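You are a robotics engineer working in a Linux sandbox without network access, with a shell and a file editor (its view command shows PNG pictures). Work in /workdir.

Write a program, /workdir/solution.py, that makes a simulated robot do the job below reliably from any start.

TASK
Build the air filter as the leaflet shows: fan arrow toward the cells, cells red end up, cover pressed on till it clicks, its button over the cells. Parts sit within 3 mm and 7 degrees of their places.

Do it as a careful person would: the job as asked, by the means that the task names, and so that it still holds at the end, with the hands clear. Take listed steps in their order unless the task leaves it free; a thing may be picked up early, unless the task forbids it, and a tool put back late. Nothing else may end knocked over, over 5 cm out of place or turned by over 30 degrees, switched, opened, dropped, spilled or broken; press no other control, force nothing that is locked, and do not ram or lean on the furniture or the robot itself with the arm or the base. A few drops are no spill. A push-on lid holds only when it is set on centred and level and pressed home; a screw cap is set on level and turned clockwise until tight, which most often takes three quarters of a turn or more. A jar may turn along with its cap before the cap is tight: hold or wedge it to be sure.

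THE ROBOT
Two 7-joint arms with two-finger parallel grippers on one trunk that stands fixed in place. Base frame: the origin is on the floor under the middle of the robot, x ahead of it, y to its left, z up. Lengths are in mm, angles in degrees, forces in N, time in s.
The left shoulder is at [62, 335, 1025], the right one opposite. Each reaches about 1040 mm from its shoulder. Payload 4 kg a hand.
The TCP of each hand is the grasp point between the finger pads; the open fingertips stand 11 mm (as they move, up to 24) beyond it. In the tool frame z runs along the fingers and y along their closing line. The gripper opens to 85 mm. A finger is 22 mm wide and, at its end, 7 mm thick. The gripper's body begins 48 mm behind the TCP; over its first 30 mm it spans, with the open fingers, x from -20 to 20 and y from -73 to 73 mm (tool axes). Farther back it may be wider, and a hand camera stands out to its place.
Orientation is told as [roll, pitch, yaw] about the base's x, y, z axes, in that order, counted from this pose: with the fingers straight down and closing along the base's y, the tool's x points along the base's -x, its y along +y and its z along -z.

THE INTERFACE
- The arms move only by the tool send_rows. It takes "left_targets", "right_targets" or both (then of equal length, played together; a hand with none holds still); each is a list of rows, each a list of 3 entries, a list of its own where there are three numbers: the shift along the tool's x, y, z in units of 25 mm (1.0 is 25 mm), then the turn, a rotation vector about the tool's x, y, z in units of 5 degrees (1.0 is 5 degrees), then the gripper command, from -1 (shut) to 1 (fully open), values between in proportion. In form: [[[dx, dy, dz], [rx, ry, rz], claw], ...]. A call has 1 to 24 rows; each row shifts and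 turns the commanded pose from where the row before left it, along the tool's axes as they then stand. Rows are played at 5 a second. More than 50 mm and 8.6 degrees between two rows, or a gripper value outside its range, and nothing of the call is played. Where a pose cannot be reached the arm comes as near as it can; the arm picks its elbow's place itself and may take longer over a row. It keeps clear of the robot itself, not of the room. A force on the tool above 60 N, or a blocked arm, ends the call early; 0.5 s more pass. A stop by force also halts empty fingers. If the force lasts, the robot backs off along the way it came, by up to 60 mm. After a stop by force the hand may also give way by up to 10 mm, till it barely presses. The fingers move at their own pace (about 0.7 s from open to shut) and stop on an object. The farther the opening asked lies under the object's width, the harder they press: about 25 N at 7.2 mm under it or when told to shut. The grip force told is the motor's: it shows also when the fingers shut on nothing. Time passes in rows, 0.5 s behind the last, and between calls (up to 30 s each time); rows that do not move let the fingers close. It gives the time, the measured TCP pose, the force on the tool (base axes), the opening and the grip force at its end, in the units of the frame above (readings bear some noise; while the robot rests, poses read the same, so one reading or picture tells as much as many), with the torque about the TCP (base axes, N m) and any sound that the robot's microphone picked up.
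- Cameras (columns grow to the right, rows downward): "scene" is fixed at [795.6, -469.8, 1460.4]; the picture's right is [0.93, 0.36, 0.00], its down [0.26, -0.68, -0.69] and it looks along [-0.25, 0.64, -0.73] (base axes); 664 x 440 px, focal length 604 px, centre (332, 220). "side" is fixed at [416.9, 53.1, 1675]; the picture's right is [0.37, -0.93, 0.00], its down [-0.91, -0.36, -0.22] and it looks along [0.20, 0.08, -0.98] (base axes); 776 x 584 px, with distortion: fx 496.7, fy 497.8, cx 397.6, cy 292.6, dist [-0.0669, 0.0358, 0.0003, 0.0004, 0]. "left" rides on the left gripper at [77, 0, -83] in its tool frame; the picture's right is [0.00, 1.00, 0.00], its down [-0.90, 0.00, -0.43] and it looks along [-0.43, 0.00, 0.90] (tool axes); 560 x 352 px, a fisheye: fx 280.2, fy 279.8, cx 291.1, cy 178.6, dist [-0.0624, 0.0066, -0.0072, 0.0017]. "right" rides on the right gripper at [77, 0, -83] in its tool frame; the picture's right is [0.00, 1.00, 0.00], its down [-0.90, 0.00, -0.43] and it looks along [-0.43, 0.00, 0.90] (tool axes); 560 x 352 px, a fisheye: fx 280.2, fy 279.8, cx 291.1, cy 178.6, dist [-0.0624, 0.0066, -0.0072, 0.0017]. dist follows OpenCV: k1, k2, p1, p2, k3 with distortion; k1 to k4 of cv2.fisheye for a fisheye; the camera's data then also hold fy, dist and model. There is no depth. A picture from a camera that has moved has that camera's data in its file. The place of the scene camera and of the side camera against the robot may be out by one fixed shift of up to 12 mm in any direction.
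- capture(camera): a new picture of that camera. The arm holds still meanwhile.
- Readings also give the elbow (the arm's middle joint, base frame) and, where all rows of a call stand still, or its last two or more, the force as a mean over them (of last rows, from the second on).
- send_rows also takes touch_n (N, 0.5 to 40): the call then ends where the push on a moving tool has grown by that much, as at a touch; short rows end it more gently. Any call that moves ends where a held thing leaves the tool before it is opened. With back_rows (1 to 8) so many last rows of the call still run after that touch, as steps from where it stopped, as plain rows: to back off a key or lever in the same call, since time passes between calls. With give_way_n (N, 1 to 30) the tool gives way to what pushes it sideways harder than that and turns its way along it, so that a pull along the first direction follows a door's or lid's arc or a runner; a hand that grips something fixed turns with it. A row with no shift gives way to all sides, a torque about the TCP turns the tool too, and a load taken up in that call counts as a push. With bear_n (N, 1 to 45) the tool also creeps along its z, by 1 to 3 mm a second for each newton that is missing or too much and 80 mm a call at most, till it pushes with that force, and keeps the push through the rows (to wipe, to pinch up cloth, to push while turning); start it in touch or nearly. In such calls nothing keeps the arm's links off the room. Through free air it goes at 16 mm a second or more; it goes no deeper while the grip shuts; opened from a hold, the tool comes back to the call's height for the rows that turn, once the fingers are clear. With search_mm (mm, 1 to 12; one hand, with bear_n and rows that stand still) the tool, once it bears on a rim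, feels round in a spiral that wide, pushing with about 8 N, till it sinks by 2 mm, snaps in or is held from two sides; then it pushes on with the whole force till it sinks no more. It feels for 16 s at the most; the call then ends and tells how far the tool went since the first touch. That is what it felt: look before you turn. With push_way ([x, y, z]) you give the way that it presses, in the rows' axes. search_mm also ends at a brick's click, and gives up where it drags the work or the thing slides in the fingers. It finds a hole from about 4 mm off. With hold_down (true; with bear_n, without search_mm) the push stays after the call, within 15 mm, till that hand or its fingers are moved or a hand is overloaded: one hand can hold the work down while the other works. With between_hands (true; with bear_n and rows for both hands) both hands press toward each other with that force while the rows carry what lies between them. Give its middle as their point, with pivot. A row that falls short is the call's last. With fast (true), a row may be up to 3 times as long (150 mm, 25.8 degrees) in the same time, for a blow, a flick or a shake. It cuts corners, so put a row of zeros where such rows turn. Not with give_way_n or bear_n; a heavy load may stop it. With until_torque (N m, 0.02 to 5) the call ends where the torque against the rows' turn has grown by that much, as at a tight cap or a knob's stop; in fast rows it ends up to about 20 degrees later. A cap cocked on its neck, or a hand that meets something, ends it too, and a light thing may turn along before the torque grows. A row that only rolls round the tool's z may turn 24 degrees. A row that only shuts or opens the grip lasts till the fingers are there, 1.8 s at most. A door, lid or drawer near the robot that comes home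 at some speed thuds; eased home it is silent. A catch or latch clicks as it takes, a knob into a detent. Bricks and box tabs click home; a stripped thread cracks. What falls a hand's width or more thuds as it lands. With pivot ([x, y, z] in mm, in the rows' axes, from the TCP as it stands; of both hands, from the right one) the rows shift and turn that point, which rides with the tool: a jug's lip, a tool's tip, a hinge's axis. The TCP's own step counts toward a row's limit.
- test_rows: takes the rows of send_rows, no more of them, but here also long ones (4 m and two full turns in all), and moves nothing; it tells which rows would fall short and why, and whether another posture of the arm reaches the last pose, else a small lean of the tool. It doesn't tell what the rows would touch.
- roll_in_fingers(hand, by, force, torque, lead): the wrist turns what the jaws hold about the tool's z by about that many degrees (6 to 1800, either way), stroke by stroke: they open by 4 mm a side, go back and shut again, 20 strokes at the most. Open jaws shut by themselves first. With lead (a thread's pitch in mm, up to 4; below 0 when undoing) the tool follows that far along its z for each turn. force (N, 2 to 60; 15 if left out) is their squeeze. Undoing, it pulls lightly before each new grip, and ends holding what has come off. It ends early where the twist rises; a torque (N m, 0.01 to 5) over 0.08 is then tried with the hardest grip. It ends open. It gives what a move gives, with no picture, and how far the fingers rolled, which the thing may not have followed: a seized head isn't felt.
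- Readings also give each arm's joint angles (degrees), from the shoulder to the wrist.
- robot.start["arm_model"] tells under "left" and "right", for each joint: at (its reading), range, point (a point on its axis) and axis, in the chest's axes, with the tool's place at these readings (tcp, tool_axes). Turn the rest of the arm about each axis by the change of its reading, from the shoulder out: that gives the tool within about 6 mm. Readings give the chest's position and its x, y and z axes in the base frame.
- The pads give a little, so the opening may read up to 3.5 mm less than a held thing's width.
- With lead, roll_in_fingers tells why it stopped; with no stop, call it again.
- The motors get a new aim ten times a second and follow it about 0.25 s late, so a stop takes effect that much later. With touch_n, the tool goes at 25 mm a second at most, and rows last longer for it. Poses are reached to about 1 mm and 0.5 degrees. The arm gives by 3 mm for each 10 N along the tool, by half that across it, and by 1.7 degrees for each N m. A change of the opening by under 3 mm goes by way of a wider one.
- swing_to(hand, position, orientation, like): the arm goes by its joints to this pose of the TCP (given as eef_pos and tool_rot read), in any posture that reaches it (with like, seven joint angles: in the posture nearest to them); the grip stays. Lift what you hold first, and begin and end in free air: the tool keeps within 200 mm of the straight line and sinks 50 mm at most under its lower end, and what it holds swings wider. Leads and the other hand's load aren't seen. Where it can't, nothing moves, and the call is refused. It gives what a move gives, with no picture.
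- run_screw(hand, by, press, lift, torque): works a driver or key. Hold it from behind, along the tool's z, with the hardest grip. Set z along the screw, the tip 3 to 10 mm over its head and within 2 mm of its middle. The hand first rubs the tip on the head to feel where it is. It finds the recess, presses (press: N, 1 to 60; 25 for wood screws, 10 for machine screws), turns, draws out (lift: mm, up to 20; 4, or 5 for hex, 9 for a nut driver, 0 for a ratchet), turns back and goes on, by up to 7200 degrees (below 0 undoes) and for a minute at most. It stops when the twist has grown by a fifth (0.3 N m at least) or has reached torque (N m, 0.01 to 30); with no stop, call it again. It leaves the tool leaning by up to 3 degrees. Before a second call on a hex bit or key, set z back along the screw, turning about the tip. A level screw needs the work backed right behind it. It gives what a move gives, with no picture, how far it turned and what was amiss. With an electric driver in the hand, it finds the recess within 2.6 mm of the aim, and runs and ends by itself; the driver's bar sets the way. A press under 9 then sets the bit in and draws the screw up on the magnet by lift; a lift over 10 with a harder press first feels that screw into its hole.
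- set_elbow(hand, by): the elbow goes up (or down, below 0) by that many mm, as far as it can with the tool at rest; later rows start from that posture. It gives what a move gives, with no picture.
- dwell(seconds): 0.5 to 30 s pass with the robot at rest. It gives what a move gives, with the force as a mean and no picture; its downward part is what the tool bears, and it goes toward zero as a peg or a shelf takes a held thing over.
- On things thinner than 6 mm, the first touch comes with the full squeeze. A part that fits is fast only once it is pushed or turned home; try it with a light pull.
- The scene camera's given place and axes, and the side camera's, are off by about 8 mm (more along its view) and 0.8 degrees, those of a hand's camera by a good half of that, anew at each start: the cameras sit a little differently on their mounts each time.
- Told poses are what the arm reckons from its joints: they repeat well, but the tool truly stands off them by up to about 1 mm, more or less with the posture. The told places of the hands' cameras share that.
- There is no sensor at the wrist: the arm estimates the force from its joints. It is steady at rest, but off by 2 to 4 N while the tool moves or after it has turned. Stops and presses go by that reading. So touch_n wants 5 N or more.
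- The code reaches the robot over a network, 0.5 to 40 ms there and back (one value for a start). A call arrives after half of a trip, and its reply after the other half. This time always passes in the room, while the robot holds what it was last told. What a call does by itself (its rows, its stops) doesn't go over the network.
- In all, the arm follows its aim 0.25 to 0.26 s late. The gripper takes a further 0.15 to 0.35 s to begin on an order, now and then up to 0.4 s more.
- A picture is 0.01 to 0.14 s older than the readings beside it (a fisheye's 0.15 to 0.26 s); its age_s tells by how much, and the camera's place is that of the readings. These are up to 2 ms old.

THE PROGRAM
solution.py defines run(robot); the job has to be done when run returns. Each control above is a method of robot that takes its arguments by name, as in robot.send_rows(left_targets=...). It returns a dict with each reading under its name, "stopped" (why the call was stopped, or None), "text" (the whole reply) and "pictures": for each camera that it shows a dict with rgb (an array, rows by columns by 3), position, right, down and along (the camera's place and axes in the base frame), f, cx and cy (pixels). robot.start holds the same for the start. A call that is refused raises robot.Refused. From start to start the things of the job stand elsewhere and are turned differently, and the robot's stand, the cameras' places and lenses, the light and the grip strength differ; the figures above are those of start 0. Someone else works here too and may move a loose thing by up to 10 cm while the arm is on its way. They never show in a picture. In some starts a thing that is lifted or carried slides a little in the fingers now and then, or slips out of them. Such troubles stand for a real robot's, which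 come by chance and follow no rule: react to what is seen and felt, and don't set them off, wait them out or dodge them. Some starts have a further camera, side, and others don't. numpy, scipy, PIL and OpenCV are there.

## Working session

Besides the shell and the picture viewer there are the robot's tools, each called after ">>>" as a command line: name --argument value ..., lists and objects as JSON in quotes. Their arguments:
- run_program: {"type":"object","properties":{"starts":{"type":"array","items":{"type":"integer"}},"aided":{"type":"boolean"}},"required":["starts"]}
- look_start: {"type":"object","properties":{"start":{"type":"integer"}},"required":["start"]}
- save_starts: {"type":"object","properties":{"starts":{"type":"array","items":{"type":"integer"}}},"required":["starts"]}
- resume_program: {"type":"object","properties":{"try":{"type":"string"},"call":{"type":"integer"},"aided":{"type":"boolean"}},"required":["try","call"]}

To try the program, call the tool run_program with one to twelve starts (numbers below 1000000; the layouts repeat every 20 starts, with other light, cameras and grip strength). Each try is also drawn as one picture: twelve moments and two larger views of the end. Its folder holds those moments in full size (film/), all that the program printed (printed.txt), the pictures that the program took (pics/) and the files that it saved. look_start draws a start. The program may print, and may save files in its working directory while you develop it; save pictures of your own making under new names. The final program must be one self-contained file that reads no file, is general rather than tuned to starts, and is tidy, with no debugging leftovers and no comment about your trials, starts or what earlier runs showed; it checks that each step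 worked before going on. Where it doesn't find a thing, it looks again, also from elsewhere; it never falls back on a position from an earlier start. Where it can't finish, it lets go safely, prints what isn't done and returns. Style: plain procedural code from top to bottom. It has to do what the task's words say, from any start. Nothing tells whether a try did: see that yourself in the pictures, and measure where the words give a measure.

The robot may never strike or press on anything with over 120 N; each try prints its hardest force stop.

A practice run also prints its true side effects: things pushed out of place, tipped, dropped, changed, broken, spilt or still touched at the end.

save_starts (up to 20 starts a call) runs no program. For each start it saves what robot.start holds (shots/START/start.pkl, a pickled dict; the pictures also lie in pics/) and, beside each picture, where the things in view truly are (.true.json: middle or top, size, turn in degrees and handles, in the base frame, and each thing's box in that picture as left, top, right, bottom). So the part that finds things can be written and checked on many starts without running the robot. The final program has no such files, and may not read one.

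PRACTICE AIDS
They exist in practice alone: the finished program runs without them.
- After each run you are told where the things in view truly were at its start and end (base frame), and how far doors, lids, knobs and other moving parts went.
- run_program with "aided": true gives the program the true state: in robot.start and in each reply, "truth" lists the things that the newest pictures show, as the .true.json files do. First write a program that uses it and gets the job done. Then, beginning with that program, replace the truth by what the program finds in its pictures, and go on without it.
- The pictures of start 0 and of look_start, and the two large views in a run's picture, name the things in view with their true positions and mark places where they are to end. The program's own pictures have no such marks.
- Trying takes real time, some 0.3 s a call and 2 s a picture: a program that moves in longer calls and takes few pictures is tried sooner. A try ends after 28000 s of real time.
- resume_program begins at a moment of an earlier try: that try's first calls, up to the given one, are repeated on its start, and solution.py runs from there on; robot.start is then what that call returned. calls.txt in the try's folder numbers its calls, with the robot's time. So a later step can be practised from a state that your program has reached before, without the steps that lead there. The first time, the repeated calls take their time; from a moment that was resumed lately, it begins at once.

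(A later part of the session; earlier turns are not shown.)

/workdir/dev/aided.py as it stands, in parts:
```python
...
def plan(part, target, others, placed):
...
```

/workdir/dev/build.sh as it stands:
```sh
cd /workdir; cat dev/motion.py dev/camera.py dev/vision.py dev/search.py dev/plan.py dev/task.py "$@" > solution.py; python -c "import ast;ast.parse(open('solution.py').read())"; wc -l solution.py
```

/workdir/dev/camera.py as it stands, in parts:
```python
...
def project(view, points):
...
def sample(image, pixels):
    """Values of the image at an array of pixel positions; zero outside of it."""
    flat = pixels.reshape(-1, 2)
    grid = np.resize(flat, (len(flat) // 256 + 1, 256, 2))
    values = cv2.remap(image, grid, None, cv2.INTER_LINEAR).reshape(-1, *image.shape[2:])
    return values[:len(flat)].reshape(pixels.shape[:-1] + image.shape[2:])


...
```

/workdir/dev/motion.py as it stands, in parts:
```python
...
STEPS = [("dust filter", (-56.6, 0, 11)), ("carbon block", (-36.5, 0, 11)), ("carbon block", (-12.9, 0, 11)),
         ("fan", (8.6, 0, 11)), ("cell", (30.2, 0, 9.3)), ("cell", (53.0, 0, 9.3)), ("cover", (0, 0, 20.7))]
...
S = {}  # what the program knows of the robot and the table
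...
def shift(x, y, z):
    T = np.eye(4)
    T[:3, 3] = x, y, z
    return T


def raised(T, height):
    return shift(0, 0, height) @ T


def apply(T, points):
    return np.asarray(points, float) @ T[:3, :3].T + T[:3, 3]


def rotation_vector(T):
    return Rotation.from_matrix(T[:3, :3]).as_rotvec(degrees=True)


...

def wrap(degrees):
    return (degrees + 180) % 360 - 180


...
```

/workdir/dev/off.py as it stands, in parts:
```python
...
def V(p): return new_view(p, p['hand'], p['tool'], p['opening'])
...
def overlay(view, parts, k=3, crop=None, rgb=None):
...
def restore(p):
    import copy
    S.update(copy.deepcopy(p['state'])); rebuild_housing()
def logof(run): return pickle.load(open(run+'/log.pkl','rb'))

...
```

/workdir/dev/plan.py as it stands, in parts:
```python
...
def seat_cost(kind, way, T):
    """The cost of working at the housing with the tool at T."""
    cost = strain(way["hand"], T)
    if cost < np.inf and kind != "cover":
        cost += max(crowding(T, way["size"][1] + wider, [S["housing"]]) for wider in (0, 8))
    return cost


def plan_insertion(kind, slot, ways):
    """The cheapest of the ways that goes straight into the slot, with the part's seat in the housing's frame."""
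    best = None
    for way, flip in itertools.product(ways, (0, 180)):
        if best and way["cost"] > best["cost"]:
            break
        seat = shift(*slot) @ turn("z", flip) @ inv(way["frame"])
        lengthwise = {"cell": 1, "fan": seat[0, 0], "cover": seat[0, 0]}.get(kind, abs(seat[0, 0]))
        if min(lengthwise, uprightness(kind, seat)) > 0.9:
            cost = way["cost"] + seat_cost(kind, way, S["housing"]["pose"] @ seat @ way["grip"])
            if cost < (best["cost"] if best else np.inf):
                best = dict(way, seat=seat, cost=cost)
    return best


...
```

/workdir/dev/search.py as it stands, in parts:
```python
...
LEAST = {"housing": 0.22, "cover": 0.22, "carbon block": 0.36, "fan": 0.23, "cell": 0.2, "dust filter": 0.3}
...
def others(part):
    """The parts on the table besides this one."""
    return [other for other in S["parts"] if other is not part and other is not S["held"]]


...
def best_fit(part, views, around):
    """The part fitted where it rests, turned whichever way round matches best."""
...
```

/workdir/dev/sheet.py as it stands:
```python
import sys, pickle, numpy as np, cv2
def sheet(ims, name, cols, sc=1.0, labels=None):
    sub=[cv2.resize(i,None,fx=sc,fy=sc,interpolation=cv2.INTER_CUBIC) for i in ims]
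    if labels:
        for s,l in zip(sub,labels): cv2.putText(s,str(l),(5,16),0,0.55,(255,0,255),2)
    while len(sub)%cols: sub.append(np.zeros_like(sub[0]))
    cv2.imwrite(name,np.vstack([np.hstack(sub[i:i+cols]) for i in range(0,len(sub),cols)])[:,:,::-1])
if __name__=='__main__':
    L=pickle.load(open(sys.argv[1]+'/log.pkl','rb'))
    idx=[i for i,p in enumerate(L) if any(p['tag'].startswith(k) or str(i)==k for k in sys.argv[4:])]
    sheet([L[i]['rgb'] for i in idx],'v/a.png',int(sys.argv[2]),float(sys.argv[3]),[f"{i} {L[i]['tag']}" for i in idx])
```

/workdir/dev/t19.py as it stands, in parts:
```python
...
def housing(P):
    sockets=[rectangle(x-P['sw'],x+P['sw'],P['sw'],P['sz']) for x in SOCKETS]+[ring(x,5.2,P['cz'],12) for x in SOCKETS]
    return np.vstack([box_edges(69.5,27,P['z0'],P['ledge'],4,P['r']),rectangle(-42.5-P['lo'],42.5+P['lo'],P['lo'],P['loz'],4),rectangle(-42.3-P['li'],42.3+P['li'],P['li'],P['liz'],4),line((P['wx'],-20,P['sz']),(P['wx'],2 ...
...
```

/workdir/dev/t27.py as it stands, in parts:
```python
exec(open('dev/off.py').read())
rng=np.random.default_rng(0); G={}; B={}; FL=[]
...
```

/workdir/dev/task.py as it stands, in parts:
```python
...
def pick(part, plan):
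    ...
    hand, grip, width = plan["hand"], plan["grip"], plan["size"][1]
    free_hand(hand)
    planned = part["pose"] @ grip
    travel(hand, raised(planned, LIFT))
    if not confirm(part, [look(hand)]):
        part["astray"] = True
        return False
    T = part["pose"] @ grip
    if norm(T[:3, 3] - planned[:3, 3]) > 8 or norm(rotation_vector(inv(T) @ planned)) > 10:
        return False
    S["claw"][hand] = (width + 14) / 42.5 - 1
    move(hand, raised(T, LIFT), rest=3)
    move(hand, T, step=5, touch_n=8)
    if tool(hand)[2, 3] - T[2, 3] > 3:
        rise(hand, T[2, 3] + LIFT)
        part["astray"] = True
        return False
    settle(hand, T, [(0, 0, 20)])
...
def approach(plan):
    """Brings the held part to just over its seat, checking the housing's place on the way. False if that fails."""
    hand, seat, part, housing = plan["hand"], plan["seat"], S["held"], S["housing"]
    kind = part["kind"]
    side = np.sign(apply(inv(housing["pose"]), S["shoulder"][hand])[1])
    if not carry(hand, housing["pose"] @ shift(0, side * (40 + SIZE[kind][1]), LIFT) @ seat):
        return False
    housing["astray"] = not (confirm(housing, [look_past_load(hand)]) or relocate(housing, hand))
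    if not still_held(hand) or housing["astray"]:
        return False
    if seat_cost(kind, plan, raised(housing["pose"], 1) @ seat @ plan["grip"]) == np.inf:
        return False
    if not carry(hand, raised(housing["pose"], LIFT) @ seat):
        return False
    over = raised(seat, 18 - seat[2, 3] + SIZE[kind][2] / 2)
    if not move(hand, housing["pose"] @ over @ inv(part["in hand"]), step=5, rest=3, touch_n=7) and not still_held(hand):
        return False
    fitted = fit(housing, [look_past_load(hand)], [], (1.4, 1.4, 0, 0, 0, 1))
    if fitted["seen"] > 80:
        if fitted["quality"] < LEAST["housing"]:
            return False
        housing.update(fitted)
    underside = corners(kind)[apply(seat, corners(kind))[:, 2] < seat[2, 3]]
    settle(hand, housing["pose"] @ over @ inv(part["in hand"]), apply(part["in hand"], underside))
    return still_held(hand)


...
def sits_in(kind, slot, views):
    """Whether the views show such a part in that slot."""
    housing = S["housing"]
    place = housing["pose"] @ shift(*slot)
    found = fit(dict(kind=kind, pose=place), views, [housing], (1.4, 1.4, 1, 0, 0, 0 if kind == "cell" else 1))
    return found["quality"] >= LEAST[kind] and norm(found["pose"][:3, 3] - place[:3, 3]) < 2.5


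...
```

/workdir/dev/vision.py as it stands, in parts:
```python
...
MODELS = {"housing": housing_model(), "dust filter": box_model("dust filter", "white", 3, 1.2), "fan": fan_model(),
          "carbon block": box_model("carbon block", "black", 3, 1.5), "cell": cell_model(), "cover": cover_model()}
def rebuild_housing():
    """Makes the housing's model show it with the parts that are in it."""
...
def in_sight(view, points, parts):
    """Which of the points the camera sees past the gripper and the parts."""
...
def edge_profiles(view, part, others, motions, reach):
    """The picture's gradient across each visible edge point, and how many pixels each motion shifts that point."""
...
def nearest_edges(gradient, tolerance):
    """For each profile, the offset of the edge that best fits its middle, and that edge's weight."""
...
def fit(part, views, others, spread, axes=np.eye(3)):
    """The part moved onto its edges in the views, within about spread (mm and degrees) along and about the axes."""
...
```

```bash
cd /workdir; cat > dev/t28.py <<'E'
exec(open('dev/off.py').read())
def detail(part,views,O):
    g=np.vstack([edge_profiles(v,part,O,[np.eye(4)],2)[0] for v in views]); sh=[]
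    for colour,skin in MODELS[part['kind']]['skin']:
        P=apply(part['pose'],skin); val=np.hstack([sample(v['colours'][colour],project(v,P))[in_sight(v,P,[part]+O)] for v in views]); sh.append((colour,round(float(val.mean()),2) if len(val) else None,len(val)))
    return round(float(nearest_edges(g,1.0)[1].mean()),2),sh
ims=[]; E={}
for run in sorted(glob.glob('runs/010*')):
    L=logof(run)
    for i,p in enumerate(L):
        if not p['tag'].startswith('install'): continue
        restore(p); v=V(p); n=len(S['placed']); kind,slot=STEPS[n]; H=S['housing']
        f=fit(dict(kind=kind,pose=H['pose']@shift(*slot)),[v],[H],(1.4,1.4,1,0,0,0 if kind=='cell' else 1))
        if kind=='cell':
            print(run[9:],round(f['quality'],2),detail(f,[v],[H])); ims.append(overlay(v,[f,H],3,(f['pose'][:3,3],130,130)))
        S['placed'].append((kind,slot)); rebuild_housing()
        if n<6:
            kind,slot=STEPS[n+1]
            f=fit(dict(kind=kind,pose=H['pose']@shift(*slot)),[v],[H],(1.4,1.4,1,0,0,0 if kind=='cell' else 1)); E.setdefault(kind,[]).append(round(float(f['quality']),2))
print(E); sheet(ims,'v/a.png',6)
L=logof('runs/010_start0'); print([(p['t'],[t['centre'] for t in p['truth'] if 'cover' in t['name']]) for p in L[-12:]])
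E
python dev/t28.py
```

```text
start0 0.3 (0.75, [('green', 0.05, 12), ('red', 0.89, 15)])
start0 0.64 (0.85, [('green', 0.57, 17), ('red', 0.81, 15)])
start1 0.31 (0.76, [('green', 0.0, 6), ('red', 0.89, 15)])
start1 0.43 (0.84, [('green', 0.15, 17), ('red', 0.93, 15)])
start12 0.24 (0.85, [('green', 0.0, 17), ('red', 0.88, 15)])
start12 0.32 (0.76, [('green', 0.08, 16), ('red', 0.89, 15)])
start13 0.36 (0.77, [('green', 0.1, 12), ('red', 0.91, 15)])
start13 0.37 (0.82, [('green', 0.11, 13), ('red', 0.79, 18)])
start3 0.43 (0.74, [('green', 0.23, 15), ('red', 0.92, 15)])
start3 0.39 (0.72, [('green', 0.21, 17), ('red', 0.83, 15)])
start6 0.22 (0.69, [('green', 0.0, 12), ('red', 0.85, 15)])
start6 0.27 (0.69, [('green', 0.03, 9), ('red', 0.88, 15)])
{'carbon block': [0.06, 0.04, 0.02, 0.04, 0.08, 0.06, 0.08, 0.19, 0.12, 0.13, 0.05, 0.15], 'fan': [0.05, 0.07, 0.04, 0.11, 0.05, 0.07], 'cell': [0.06, 0.03, 0.05, 0.05, 0.05, 0.04, 0.08, 0.05, 0.08, 0.04, 0.07, 0.06], 'cover': [0.12, 0.08, 0.05, 0.08, 0.11, 0.07]}
[(320.1, [[781.0, 93.0, 745.0]]), (329.1, [[781.0, 93.0, 745.0]]), (335.2, [[781.0, 93.0, 745.0]]), (339.5, [[781.0, 93.0, 745.0]]), (352.9, [[781.0, 93.0, 745.0]]), (362.0, [[706.0, 140.0, 745.0]]), (364.4, [[706.0, 140.0, 745.0]]), (366.1, [[706.0, 140.0, 745.0]]), (372.8, [[705.0, 141.0, 746.0]]), (380.3, [[535.0, -42.0, 826.0]]), (385.7, [[629.0, -48.0, 776.0]]), (400.2, [[629.0, -48.0, 764.0]])]
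```

View /workdir/v/a.png

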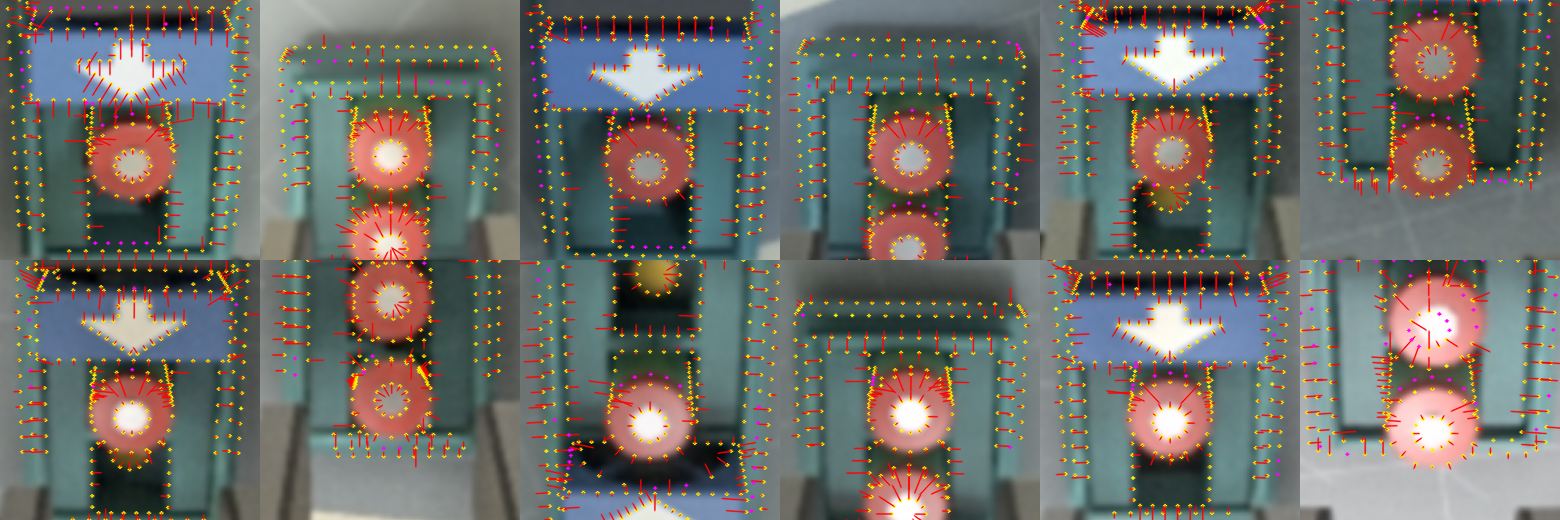

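```bash
cd /workdir; python - <<'E'
s=open('dev/task.py').read()
s=s.replace('''    return found["quality"] >= LEAST[kind] and norm(found["pose"][:3, 3] - place[:3, 3]) < 2.5''','''    return found["quality"] >= (0.14 if kind == "cell" else 0.33) and norm(found["pose"][:3, 3] - place[:3, 3]) < 2.8''')
s=s.replace('''    if seat_cost(kind, plan, raised(housing["pose"], 1) @ seat @ plan["grip"]) == np.inf:
        return False
''','''    T = housing["pose"] @ seat @ plan["grip"]
    if differ(T, plan["target"]) and seat_cost(kind, plan, T) == np.inf:
        return False
''')
s=s.replace('''    if norm(T[:3, 3] - planned[:3, 3]) > 8 or norm(rotation_vector(inv(T) @ planned)) > 10:
''','''    if differ(T, planned):
''')
open('dev/task.py','w').write(s)
s=open('dev/plan.py').read()
s=s.replace('''            cost = way["cost"] + seat_cost(kind, way, S["housing"]["pose"] @ seat @ way["grip"])
''','''            target = S["housing"]["pose"] @ seat @ way["grip"]
            cost = way["cost"] + seat_cost(kind, way, target)
''').replace("dict(way, seat=seat, cost=cost)","dict(way, seat=seat, target=target, cost=cost)")
open('dev/plan.py','w').write(s)
s=open('dev/motion.py').read()
s=s.replace('''def wrap(degrees):''','''def differ(A, B):
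    """Whether two poses lie farther apart than two sightings of one thing do."""
    return norm(A[:3, 3] - B[:3, 3]) > 8 or norm(rotation_vector(inv(A) @ B)) > 8


def wrap(degrees):''')
open('dev/motion.py','w').write(s)
E
sh dev/build.sh dev/debug.py
```

```text
1190 solution.py
```

>>> run_program --starts '[2,4,5,7,8,9,10,11,14,15,17,18]' --aided true

```text
start 2: the program ran to its end; ended at 402 s after 206 calls; force stops 0; side effects: none; picture: runs/011_start2/film.png
truly, at the start (base frame, mm): filter housing middle [623.0, -60.0, 743.0], turned 141.0 degrees; dust filter middle [385.0, -32.0, 750.0], turned -127.0 degrees; carbon block middle [671.0, 7.0, 750.0], turned -169.0 degrees; carbon block middle [612.0, 181.0, 750.0], turned 143.0 degrees; filter fan middle [432.0, 47.0, 750.0], turned -43.0 degrees; battery cell middle [544.0, -99.0, 748.0], turned 8.0 degrees; battery cell middle [677.0, -183.0, 748.0], turned -40.0 degrees; filter cover middle [563.0, 74.0, 745.0], turned 31.0 degrees; air filter leaflet middle [791.0, 251.0, 863.0], turned -47.0 degrees; yellow cloth middle [776.0, -316.0, 747.0], its own corners [[727.0, -315.0, 731.0], [801.0, -371.0, 731.0], [856.0, -329.0, 731.0], [749.0, -194.0, 731.0]], 27% lying open
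truly, at the end (base frame, mm): filter housing middle [624.0, -60.0, 743.0], turned 142.0 degrees; dust filter middle [669.0, -95.0, 754.0], turned 142.0 degrees; carbon block middle [653.0, -83.0, 754.0], turned 142.0 degrees; carbon block middle [634.0, -68.0, 754.0], turned 142.0 degrees; filter fan middle [617.0, -56.0, 754.0], turned 142.0 degrees; battery cell middle [582.0, -28.0, 752.0], turned -83.0 degrees; battery cell middle [601.0, -41.0, 752.0], turned -17.0 degrees; filter cover middle [624.0, -60.0, 764.0], turned 142.0 degrees
The air filter is built.

start 4: the program ran to its end; ended at 494 s after 262 calls; force stops 0; side effects: none; picture: runs/011_start4/film.png
truly, at the start (base frame, mm): filter housing middle [613.0, 65.0, 743.0], turned 34.0 degrees; dust filter middle [363.0, 55.0, 750.0], turned 43.0 degrees; carbon block middle [540.0, -85.0, 750.0], turned -10.0 degrees; carbon block middle [453.0, -46.0, 750.0], turned -52.0 degrees; filter fan middle [642.0, 208.0, 750.0], turned 65.0 degrees; battery cell middle [616.0, -170.0, 748.0], turned 20.0 degrees; battery cell middle [747.0, -183.0, 748.0], turned -138.0 degrees; filter cover middle [466.0, 173.0, 745.0], turned 55.0 degrees; yellow cloth middle [811.0, -281.0, 747.0], its own corners [[762.0, -280.0, 731.0], [836.0, -336.0, 731.0], [891.0, -294.0, 731.0], [784.0, -158.0, 731.0]], 27% lying open
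truly, at the end (base frame, mm): filter housing middle [611.0, 63.0, 743.0], turned 35.0 degrees; dust filter middle [565.0, 30.0, 754.0], turned -145.0 degrees; carbon block middle [581.0, 41.0, 754.0], turned -145.0 degrees; carbon block middle [600.0, 55.0, 754.0], turned -145.0 degrees; filter fan middle [618.0, 67.0, 754.0], turned 35.0 degrees; battery cell middle [635.0, 79.0, 752.0], turned 42.0 degrees; battery cell middle [653.0, 93.0, 752.0], turned -112.0 degrees; filter cover middle [611.0, 63.0, 764.0], turned 35.0 degrees
152 lower dust filter 16.2 [-0.1, -1.4, 1.3] False
237 sits carbon block False 0.3 80 [-0.11 -0.03 -0.26] err [1.5 1.6 0.1] tilt 0
259 RELOCATE carbon block True 0.41 [602.65  57.36 750.34] [0. 0. 1.] err [-0.3  0.4 -3.7] tilt 0
289 lower carbon block 14.03 [-0.7, 0.3, 0.7] False
300 sits carbon block False 0.3 81 [ 0.68 -0.42 -0.24] err [3.1 3.2 0.1] tilt 0
316 RELOCATE carbon block True 0.39 [601.27  55.41 750.34] [0. 0. 1.] err [-0.7  0.4 -3.7] tilt 0
The air filter is built.

start 5: the program ran to its end; ended at 415 s after 204 calls; force stops 0; side effects: none; picture: runs/011_start5/film.png
truly, at the start (base frame, mm): filter housing middle [635.0, 33.0, 743.0], turned 136.0 degrees; dust filter middle [610.0, -53.0, 750.0], turned 137.0 degrees; carbon block middle [631.0, 159.0, 750.0], turned 36.0 degrees; carbon block middle [519.0, -69.0, 750.0], turned 91.0 degrees; filter fan middle [501.0, -155.0, 750.0], turned 170.0 degrees; battery cell middle [520.0, 36.0, 748.0], turned -73.0 degrees; battery cell middle [556.0, -141.0, 748.0], turned 156.0 degrees; filter cover middle [511.0, 153.0, 745.0], turned -130.0 degrees; air filter leaflet middle [779.0, 264.0, 863.0], turned -53.0 degrees; yellow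 cloth middle [775.0, -317.0, 747.0], its own corners [[727.0, -315.0, 731.0], [801.0, -371.0, 731.0], [856.0, -329.0, 731.0], [749.0, -194.0, 731.0]], 27% lying open
truly, at the end (base frame, mm): filter housing middle [635.0, 36.0, 743.0], turned 137.0 degrees; dust filter middle [676.0, -2.0, 754.0], turned -43.0 degrees; carbon block middle [644.0, 28.0, 754.0], turned 137.0 degrees; carbon block middle [662.0, 11.0, 754.0], turned 137.0 degrees; filter fan middle [629.0, 42.0, 754.0], turned 137.0 degrees; battery cell middle [597.0, 72.0, 752.0], turned -167.0 degrees; battery cell middle [613.0, 57.0, 752.0], turned -152.0 degrees; filter cover middle [635.0, 36.0, 764.0], turned 137.0 degrees; air filter leaflet middle [779.0, 264.0, 863.0], turned -53.0 degrees
351 lower cell 15.79 [-0.1, -0.2, 0.1] False
The air filter is built.

start 7: the program ran to its end; ended at 465 s after 229 calls; force stops 0; side effects: none; picture: runs/011_start7/film.png
truly, at the start (base frame, mm): filter housing middle [541.0, -80.0, 743.0], turned -118.0 degrees; dust filter middle [520.0, 144.0, 750.0], turned -130.0 degrees; carbon block middle [619.0, 152.0, 750.0], turned -147.0 degrees; carbon block middle [674.0, -165.0, 750.0], turned 95.0 degrees; filter fan middle [656.0, 96.0, 750.0], turned -15.0 degrees; battery cell middle [612.0, -132.0, 748.0], turned 104.0 degrees; battery cell middle [725.0, -314.0, 748.0], turned 66.0 degrees; filter cover middle [722.0, -8.0, 745.0], turned 177.0 degrees; air filter leaflet middle [824.0, 227.0, 863.0], turned -50.0 degrees; yellow cloth middle [811.0, -352.0, 747.0], its own corners [[762.0, -351.0, 731.0], [836.0, -407.0, 731.0], [891.0, -364.0, 731.0], [784.0, -229.0, 731.0]], 27% lying open
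truly, at the end (base frame, mm): filter housing middle [543.0, -80.0, 743.0], turned -118.0 degrees; dust filter middle [569.0, -30.0, 754.0], turned -118.0 degrees; carbon block middle [549.0, -69.0, 754.0], turned -118.0 degrees; carbon block middle [560.0, -48.0, 754.0], turned -118.0 degrees; filter fan middle [538.0, -88.0, 754.0], turned -118.0 degrees; battery cell middle [517.0, -126.0, 752.0], turned -162.0 degrees; battery cell middle [528.0, -107.0, 752.0], turned 172.0 degrees; filter cover middle [543.0, -80.0, 764.0], turned -118.0 degrees
253 SLID carbon block [-0.09  0.3   1.88] -0.0 err [-0.2 -0.6 -1.5] tilt 0
263 lower carbon block 15.53 [1.1, 0.4, 2.0] False
The air filter is built.

start 8: the program ran to its end; ended at 394 s after 210 calls; force stops 0; side effects: none; picture: runs/011_start8/film.png
truly, at the start (base frame, mm): filter housing middle [683.0, 53.0, 743.0], turned 38.0 degrees; dust filter middle [399.0, 22.0, 750.0], turned 155.0 degrees; carbon block middle [346.0, 73.0, 750.0], turned -158.0 degrees; carbon block middle [588.0, -7.0, 750.0], turned 44.0 degrees; filter fan middle [591.0, 132.0, 750.0], turned -165.0 degrees; battery cell middle [538.0, 32.0, 748.0], turned -112.0 degrees; battery cell middle [687.0, -46.0, 748.0], turned 17.0 degrees; filter cover middle [482.0, 126.0, 745.0], turned 51.0 degrees; air filter leaflet middle [822.0, 290.0, 863.0], turned -51.0 degrees
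truly, at the end (base frame, mm): filter housing middle [684.0, 54.0, 743.0], turned 38.0 degrees; dust filter middle [639.0, 19.0, 754.0], turned 38.0 degrees; carbon block middle [655.0, 31.0, 754.0], turned 39.0 degrees; carbon block middle [674.0, 46.0, 754.0], turned 37.0 degrees; filter fan middle [691.0, 59.0, 754.0], turned 38.0 degrees; battery cell middle [708.0, 72.0, 752.0], turned 134.0 degrees; battery cell middle [726.0, 86.0, 752.0], turned 95.0 degrees; filter cover middle [684.0, 54.0, 764.0], turned 38.0 degrees
157 lower dust filter 16.0 [-0.2, -1.5, 0.8] False
264 SLID fan [-0.17 -0.92  3.78] -0.0 err [ 0.1 -0.7  0.1] tilt 0
382 lower cover 6.4 [-2.0, 1.1, -1.2] False
The air filter is built.

start 9: the program ran to its end; ended at 475 s after 249 calls; force stops 0; side effects: none; picture: runs/011_start9/film.png
truly, at the start (base frame, mm): filter housing middle [559.0, -95.0, 743.0], turned 73.0 degrees; dust filter middle [652.0, 127.0, 750.0], turned -87.0 degrees; carbon block middle [419.0, 31.0, 750.0], turned -44.0 degrees; carbon block middle [420.0, 165.0, 750.0], turned 141.0 degrees; filter fan middle [617.0, -186.0, 750.0], turned -129.0 degrees; battery cell middle [508.0, 1.0, 748.0], turned -7.0 degrees; battery cell middle [731.0, -204.0, 748.0], turned -175.0 degrees; filter cover middle [608.0, 69.0, 745.0], turned -52.0 degrees; yellow cloth middle [811.0, -281.0, 747.0], its own corners [[762.0, -280.0, 731.0], [836.0, -336.0, 731.0], [891.0, -294.0, 731.0], [784.0, -158.0, 731.0]], 27% lying open; air filter leaflet middle [785.0, 257.0, 863.0], turned -57.0 degrees
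truly, at the end (base frame, mm): filter housing middle [559.0, -95.0, 743.0], turned 73.0 degrees; carbon block middle [548.0, -130.0, 754.0], turned 73.0 degrees; filter fan middle [562.0, -87.0, 754.0], turned 73.0 degrees; battery cell middle [574.0, -45.0, 752.0], turned -96.0 degrees; filter cover middle [559.0, -95.0, 764.0], turned 73.0 degrees
134 stop stopped in row 9 (left hand): the held thing left the tool; the commanded pose is now the measured one [651.1 127.3 839.8]
137 LOST 48.0 [651.1 127.4 839.9]
137 pick dust filter False 48.0 0.2
154 RELOCATE dust filter True 0.57 [654.51 126.29 750.26] [0. 0. 1.] err [-0.5  0.3  0.3] tilt 0
274 stop stopped in row 18 (left hand): the held thing left the tool; the commanded pose is now the measured one [480.7 -81.1 844.1]
275 LOST 48.0 [480.7 -81.1 844.1]
275 APPROACH failed
275 insert False False
299 RELOCATE carbon block True 0.79 [468.02 -37.64 750.26] [0. 0. 1.] err [0.  0.4 0.3] tilt 0
348 SLID fan [ 0.09 -0.98  5.55] 0.0 err [-0.1 -0.1  0.3] tilt 0
462 SLID cover [0.53 0.17 6.31] -0.0 err [-0.7 -0.4  0.6] tilt 0
The air filter is built.

start 10: the program ran to its end; ended at 417 s after 214 calls; force stops 0; side effects: none; picture: runs/011_start10/film.png
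truly, at the start (base frame, mm): filter housing middle [615.0, -78.0, 743.0], turned 105.0 degrees; dust filter middle [587.0, 50.0, 750.0], turned 56.0 degrees; carbon block middle [536.0, 99.0, 750.0], turned 80.0 degrees; carbon block middle [454.0, -53.0, 750.0], turned -107.0 degrees; filter fan middle [743.0, -125.0, 750.0], turned 131.0 degrees; battery cell middle [479.0, 89.0, 748.0], turned 24.0 degrees; battery cell middle [765.0, -59.0, 748.0], turned 41.0 degrees; filter cover middle [462.0, 194.0, 745.0], turned 76.0 degrees; air filter leaflet middle [742.0, 233.0, 863.0], turned -41.0 degrees; yellow cloth middle [811.0, -281.0, 747.0], its own corners [[762.0, -280.0, 731.0], [836.0, -336.0, 731.0], [891.0, -294.0, 731.0], [784.0, -158.0, 731.0]], 27% lying open
truly, at the end (base frame, mm): filter housing middle [560.0, -129.0, 743.0], turned 105.0 degrees; dust filter middle [575.0, -183.0, 754.0], turned -75.0 degrees; carbon block middle [564.0, -142.0, 754.0], turned 105.0 degrees; carbon block middle [570.0, -164.0, 754.0], turned 105.0 degrees; filter fan middle [558.0, -121.0, 754.0], turned 105.0 degrees; battery cell middle [552.0, -100.0, 752.0], turned 27.0 degrees; battery cell middle [546.0, -79.0, 752.0], turned 115.0 degrees; filter cover middle [560.0, -129.0, 764.0], turned 105.0 degrees; air filter leaflet middle [742.0, 233.0, 863.0], turned -41.0 degrees
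149 SLID dust filter [ 0.47 -1.23  4.67] 0.0 err [0.5 0.3 0.7] tilt 0
182 LOST 48.1 [454.4  -51.6  839.37]
182 pick carbon block False 48.1 0.0
197 RELOCATE carbon block True 0.69 [454.61 -52.46 749.8 ] [0. 0. 1.] err [ 0.6  0.5 -0.2] tilt 0
The air filter is built.

start 11: the program ran to its end; ended at 425 s after 218 calls; force stops 0; side effects: none; picture: runs/011_start11/film.png
truly, at the start (base frame, mm): filter housing middle [648.0, 196.0, 743.0], turned 133.0 degrees; dust filter middle [611.0, 70.0, 750.0], turned -45.0 degrees; carbon block middle [746.0, -47.0, 750.0], turned -107.0 degrees; carbon block middle [410.0, 51.0, 750.0], turned 18.0 degrees; filter fan middle [556.0, -84.0, 750.0], turned -8.0 degrees; battery cell middle [686.0, 25.0, 748.0], turned 47.0 degrees; battery cell middle [704.0, -139.0, 748.0], turned 154.0 degrees; filter cover middle [527.0, 116.0, 745.0], turned 4.0 degrees; air filter leaflet middle [851.0, 351.0, 863.0], turned -44.0 degrees
truly, at the end (base frame, mm): filter housing middle [648.0, 197.0, 743.0], turned 133.0 degrees; dust filter middle [687.0, 155.0, 754.0], turned -46.0 degrees; carbon block middle [656.0, 187.0, 754.0], turned 134.0 degrees; carbon block middle [673.0, 170.0, 754.0], turned 133.0 degrees; filter fan middle [642.0, 203.0, 754.0], turned 133.0 degrees; battery cell middle [627.0, 218.0, 752.0], turned 56.0 degrees; battery cell middle [612.0, 235.0, 752.0], turned 148.0 degrees; filter cover middle [648.0, 197.0, 764.0], turned 133.0 degrees
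148 lower dust filter 19.7 [0.5, 0.3, -0.5] False
171 plan carbon block ('right', ('tip', 0), 15, 12)
206 plan carbon block ('right', ('tip', 0), 15, 12)
The air filter is built.

start 14: the program ran to its end; ended at 485 s after 253 calls; force stops 0; side effects: none; picture: runs/011_start14/film.png
truly, at the start (base frame, mm): filter housing middle [700.0, 86.0, 743.0], turned -132.0 degrees; dust filter middle [515.0, 20.0, 750.0], turned 127.0 degrees; carbon block middle [608.0, 94.0, 750.0], turned 76.0 degrees; carbon block middle [589.0, 28.0, 750.0], turned 151.0 degrees; filter fan middle [740.0, -62.0, 750.0], turned 98.0 degrees; battery cell middle [580.0, 161.0, 748.0], turned 149.0 degrees; battery cell middle [664.0, -113.0, 748.0], turned -47.0 degrees; filter cover middle [565.0, 272.0, 745.0], turned -146.0 degrees; air filter leaflet middle [851.0, 328.0, 863.0], turned -45.0 degrees
truly, at the end (base frame, mm): filter housing middle [698.0, 84.0, 743.0], turned -133.0 degrees; dust filter middle [736.0, 125.0, 754.0], turned -133.0 degrees; carbon block middle [706.0, 93.0, 754.0], turned -133.0 degrees; carbon block middle [723.0, 110.0, 754.0], turned -133.0 degrees; filter fan middle [692.0, 77.0, 754.0], turned -133.0 degrees; battery cell middle [661.0, 45.0, 752.0], turned -175.0 degrees; battery cell middle [677.0, 62.0, 752.0], turned -98.0 degrees; filter cover middle [698.0, 84.0, 764.0], turned -132.0 degrees
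275 stop stopped in row 9 (left hand): the held thing left the tool; the commanded pose is now the measured one [581.2 160.6 840.2]
276 LOST 25.6 [581.2 160.6 840.1]
276 pick cell False 25.6 0.1
291 RELOCATE cell True 0.68 [569.6  152.29 739.12] [-1.  0.  0.] err [ 0.6 -0.7  0.1] tilt 90
291 plan cell ('left', ('tip', 90), 127, 40)
310 stop stopped in row 9 (right hand): the held thing left the tool; the commanded pose is now the measured one [ 665.   -109.4   842.76]
311 LOST 25.9 [ 665.   -109.4   842.76]
311 pick cell False 25.9 0.1
328 RELOCATE cell True 0.53 [ 658.72 -110.47  748.62] [0. 0. 1.] err [0.7 0.5 0.6] tilt 0
328 plan cell ('left', ('tip', 90), 127, 40)
368 plan cell ('left', ('tip', 90), 127, 40)
The air filter is built.

start 15: the program ran to its end; ended at 276 s after 99 calls; force stops 0; side effects: none; picture: runs/011_start15/film.png
truly, at the start (base frame, mm): filter housing middle [704.0, 163.0, 743.0], turned -7.0 degrees; dust filter middle [707.0, -3.0, 750.0], turned 114.0 degrees; carbon block middle [615.0, -42.0, 750.0], turned -67.0 degrees; carbon block middle [548.0, 195.0, 750.0], turned -158.0 degrees; filter fan middle [752.0, -89.0, 750.0], turned 165.0 degrees; battery cell middle [698.0, 69.0, 748.0], turned -7.0 degrees; battery cell middle [721.0, -153.0, 748.0], turned 110.0 degrees; filter cover middle [864.0, 33.0, 745.0], turned 171.0 degrees; yellow cloth middle [625.0, -372.0, 747.0], its own corners [[591.0, -337.0, 731.0], [604.0, -429.0, 731.0], [673.0, -438.0, 731.0], [693.0, -266.0, 731.0]], 27% lying open
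truly, at the end (base frame, mm): filter housing middle [704.0, 163.0, 743.0], turned -7.0 degrees; dust filter middle [667.0, 39.0, 736.0], turned 63.0 degrees; carbon block middle [615.0, -42.0, 750.0], turned -67.0 degrees; carbon block middle [548.0, 195.0, 750.0], turned -158.0 degrees; filter fan middle [752.0, -89.0, 750.0], turned 165.0 degrees; battery cell middle [698.0, 69.0, 748.0], turned -7.0 degrees; battery cell middle [721.0, -153.0, 748.0], turned 110.0 degrees; filter cover middle [864.0, 33.0, 745.0], turned 171.0 degrees; yellow cloth middle [625.0, -372.0, 747.0], its own corners [[591.0, -337.0, 731.0], [604.0, -429.0, 731.0], [673.0, -438.0, 731.0], [693.0, -266.0, 731.0]], 27% lying open
138 stop stopped in row 8 (left hand): the held thing left the tool; the commanded pose is now the measured one [662.8  83.5 849.7]
139 LOST 47.9 [661.5  80.9 850.3]
139 APPROACH failed
139 insert False False
154 RELOCATE dust filter True 0.66 [665.98  37.72 736.79] [-1.  0.  0.] err [-1.  -1.3  0.8] tilt 90
154 plan dust filter ('right', ('tip', 90), 133, 40)
171 pick dust filter False 85.1 0.0
171 plan dust filter ('right', ('tip', 90), 129, 40)
183 pick dust filter False 85.1 0.2
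183 plan dust filter ('right', ('tip', 90), 130, 40)
196 pick dust filter False 85.1 0.0
196 plan dust filter ('right', ('tip', -90), 139, 40)
206 pick dust filter False 85.1 0.2
206 plan dust filter ('right', ('tip', 90), 133, 40)
216 pick dust filter False 85.1 0.1
216 plan dust filter ('right', ('tip', -90), 138, 40)
225 pick dust filter False 85.1 0.1
225 plan dust filter ('right', ('tip', 90), 131, 40)
233 pick dust filter False 85.1 0.1
233 plan dust filter ('right', ('tip', 90), 130, 40)
245 pick dust filter False 85.1 0.0
245 plan dust filter ('right', ('tip', 90), 131, 40)
256 pick dust filter False 85.1 0.1
256 plan dust filter ('right', ('tip', 90), 130, 40)
269 pick dust filter False 85.1 0.0
Not fitted: dust filter, carbon block, carbon block, fan, cell, cell, cover

start 17: the program ran to its end; ended at 476 s after 228 calls; force stops 0; side effects: none; picture: runs/011_start17/film.png
truly, at the start (base frame, mm): filter housing middle [569.0, -80.0, 743.0], turned 80.0 degrees; dust filter middle [379.0, 105.0, 750.0], turned -174.0 degrees; carbon block middle [424.0, 158.0, 750.0], turned 37.0 degrees; carbon block middle [425.0, -14.0, 750.0], turned -68.0 degrees; filter fan middle [709.0, -60.0, 750.0], turned 95.0 degrees; battery cell middle [780.0, 55.0, 748.0], turned 101.0 degrees; battery cell middle [638.0, -211.0, 748.0], turned -137.0 degrees; filter cover middle [646.0, 75.0, 745.0], turned -58.0 degrees
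truly, at the end (base frame, mm): filter housing middle [569.0, -83.0, 743.0], turned 81.0 degrees; dust filter middle [561.0, -139.0, 754.0], turned 81.0 degrees; carbon block middle [567.0, -95.0, 754.0], turned -99.0 degrees; carbon block middle [564.0, -119.0, 754.0], turned 81.0 degrees; filter fan middle [570.0, -75.0, 754.0], turned 81.0 degrees; battery cell middle [576.0, -31.0, 752.0], turned -153.0 degrees; battery cell middle [574.0, -53.0, 752.0], turned 162.0 degrees; filter cover middle [569.0, -83.0, 764.0], turned 81.0 degrees
161 lower dust filter 15.8 [1.1, 0.9, -0.4] False
249 SLID carbon block [ 0.05 -0.43  1.75] 0.0 err [ 0.6  0.5 -1.1] tilt 1
256 lower carbon block 14.47 [-0.5, -0.3, 0.7] False
310 SLID fan [ 0.43 -0.01  1.67] 0.0 err [0.5 0.6 0.6] tilt 0
340 SLID cell [ 0.   -1.42  4.03] -0.0 err [ 0.6 -0.7  0.9] tilt 7
350 lower cell 17.46 [-0.9, 0.6, 0.7] False
416 LOST 61.9 [646.2  74.6 839.6]
416 pick cover False 61.9 0.0
431 RELOCATE cover True 0.74 [577.5  126.28 745.73] [0. 0. 1.] err [-0.5 -0.7  0.7] tilt 0
451 SLID cover [-0.81 -0.48  6.5 ] 0.0 err [ 0.4 -0.6  0.7] tilt 0
The air filter is built.

start 18: the program ran to its end; ended at 434 s after 228 calls; force stops 0; side effects: none; picture: runs/011_start18/film.png
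truly, at the start (base frame, mm): filter housing middle [526.0, 36.0, 743.0], turned -128.0 degrees; dust filter middle [355.0, 121.0, 750.0], turned -77.0 degrees; carbon block middle [538.0, -135.0, 750.0], turned 67.0 degrees; carbon block middle [470.0, 195.0, 750.0], turned -92.0 degrees; filter fan middle [705.0, -126.0, 750.0], turned 52.0 degrees; battery cell middle [597.0, -7.0, 748.0], turned -60.0 degrees; battery cell middle [681.0, -28.0, 748.0], turned -164.0 degrees; filter cover middle [668.0, 163.0, 745.0], turned -73.0 degrees; air filter leaflet middle [834.0, 298.0, 863.0], turned -45.0 degrees; yellow cloth middle [811.0, -281.0, 747.0], its own corners [[762.0, -280.0, 731.0], [836.0, -336.0, 731.0], [891.0, -294.0, 731.0], [784.0, -158.0, 731.0]], 27% lying open
truly, at the end (base frame, mm): filter housing middle [525.0, 35.0, 743.0], turned -128.0 degrees; dust filter middle [560.0, 79.0, 754.0], turned 52.0 degrees; carbon block middle [533.0, 44.0, 754.0], turned 52.0 degrees; carbon block middle [548.0, 63.0, 754.0], turned -128.0 degrees; filter fan middle [520.0, 27.0, 754.0], turned -128.0 degrees; battery cell middle [507.0, 11.0, 752.0], turned 32.0 degrees; battery cell middle [492.0, -7.0, 752.0], turned -52.0 degrees; filter cover middle [525.0, 35.0, 764.0], turned -128.0 degrees
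150 SLID dust filter [1.02 0.69 4.25] -0.0 err [0.3 0.7 0.4] tilt 0
258 stop stopped in row 7 (right hand): the held thing left the tool; the commanded pose is now the measured one [519.5   24.4  843.95]
259 LOST 48.0 [519.4   24.5  843.95]
259 APPROACH failed
259 insert False False
281 RELOCATE fan True 0.61 [473.11  65.34 749.72] [0. 0. 1.] err [-0.9  0.3 -0.3] tilt 0
The air filter is built.
```

```bash
cd /workdir; cat > dev/t29.py <<'E'
exec(open('dev/off.py').read())
L=logof('runs/011_start15'); ims=[];lab=[]
print([t for t in L[-1]['truth'] if 'dust' in t['name']])
for i,p in enumerate(L):
    if p['tag'].startswith(('pick','load<relocate')) and p['t']>140:
        restore(p); v=V(p); part=[q for q in S['parts'] if q['kind']=='dust filter'][0]
        print(i,p['tag'],part['pose'][:3,3].round(1),part['pose'][:2,2].round(2),round(float(best_fit(part,[v],others(part))['quality']),2))
        c=np.int32(project(v,np.array([667,39,742.]))); im=np.pad(p['rgb'],((60,60),(60,60),(0,0)))[c[1]:c[1]+120,c[0]:c[0]+120]; ims.append(im); lab.append(i)
sheet(ims[:12],'v/a.png',6,2.2,lab)
E
python dev/t29.py
```

```text
[{'name': 'dust filter', 'centre': [667.0, 39.0, 736.0], 'size': [12.0, 40.0, 40.0], 'yaw': 63.0, 'tilt': 90, 'foot_top_z': [730.0, 742.0]}]
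22 load<relocate [661.8  84.1 819.4] [ 0.07 -0.07] 0.16
23 load<relocate [661.8  84.1 819.4] [ 0.07 -0.07] 0.17
24 load<relocate [661.8  84.1 819.4] [ 0.07 -0.07] 0.09
25 pick<install<run [666.   37.7 736.8] [ 1.   -0.06] 0.53
26 pick<install<run [680.5  37.2 736.8] [0.06 1.  ] 0.27
27 pick<install<run [668.8  49.5 736.8] [ 1.   -0.05] 0.22
28 pick<install<run [680.3  37.5 736.8] [ 1.   -0.06] 0.54
29 pick<install<run [666.7  38.1 736.8] [ 1.   -0.07] 0.58
30 pick<install<run [679.8  37.6 736.8] [-1.    0.05] 0.55
31 pick<install<run [666.6  38.3 736.8] [0.05 1.  ] 0.42
32 pick<install<run [668.4  49.5 736.8] [ 1.   -0.05] 0.23
33 pick<install<run [667.2  38.1 736.8] [0.05 1.  ] 0.4
34 pick<install<run [668.6  49.5 736.8] [ 1.   -0.05] 0.24
```

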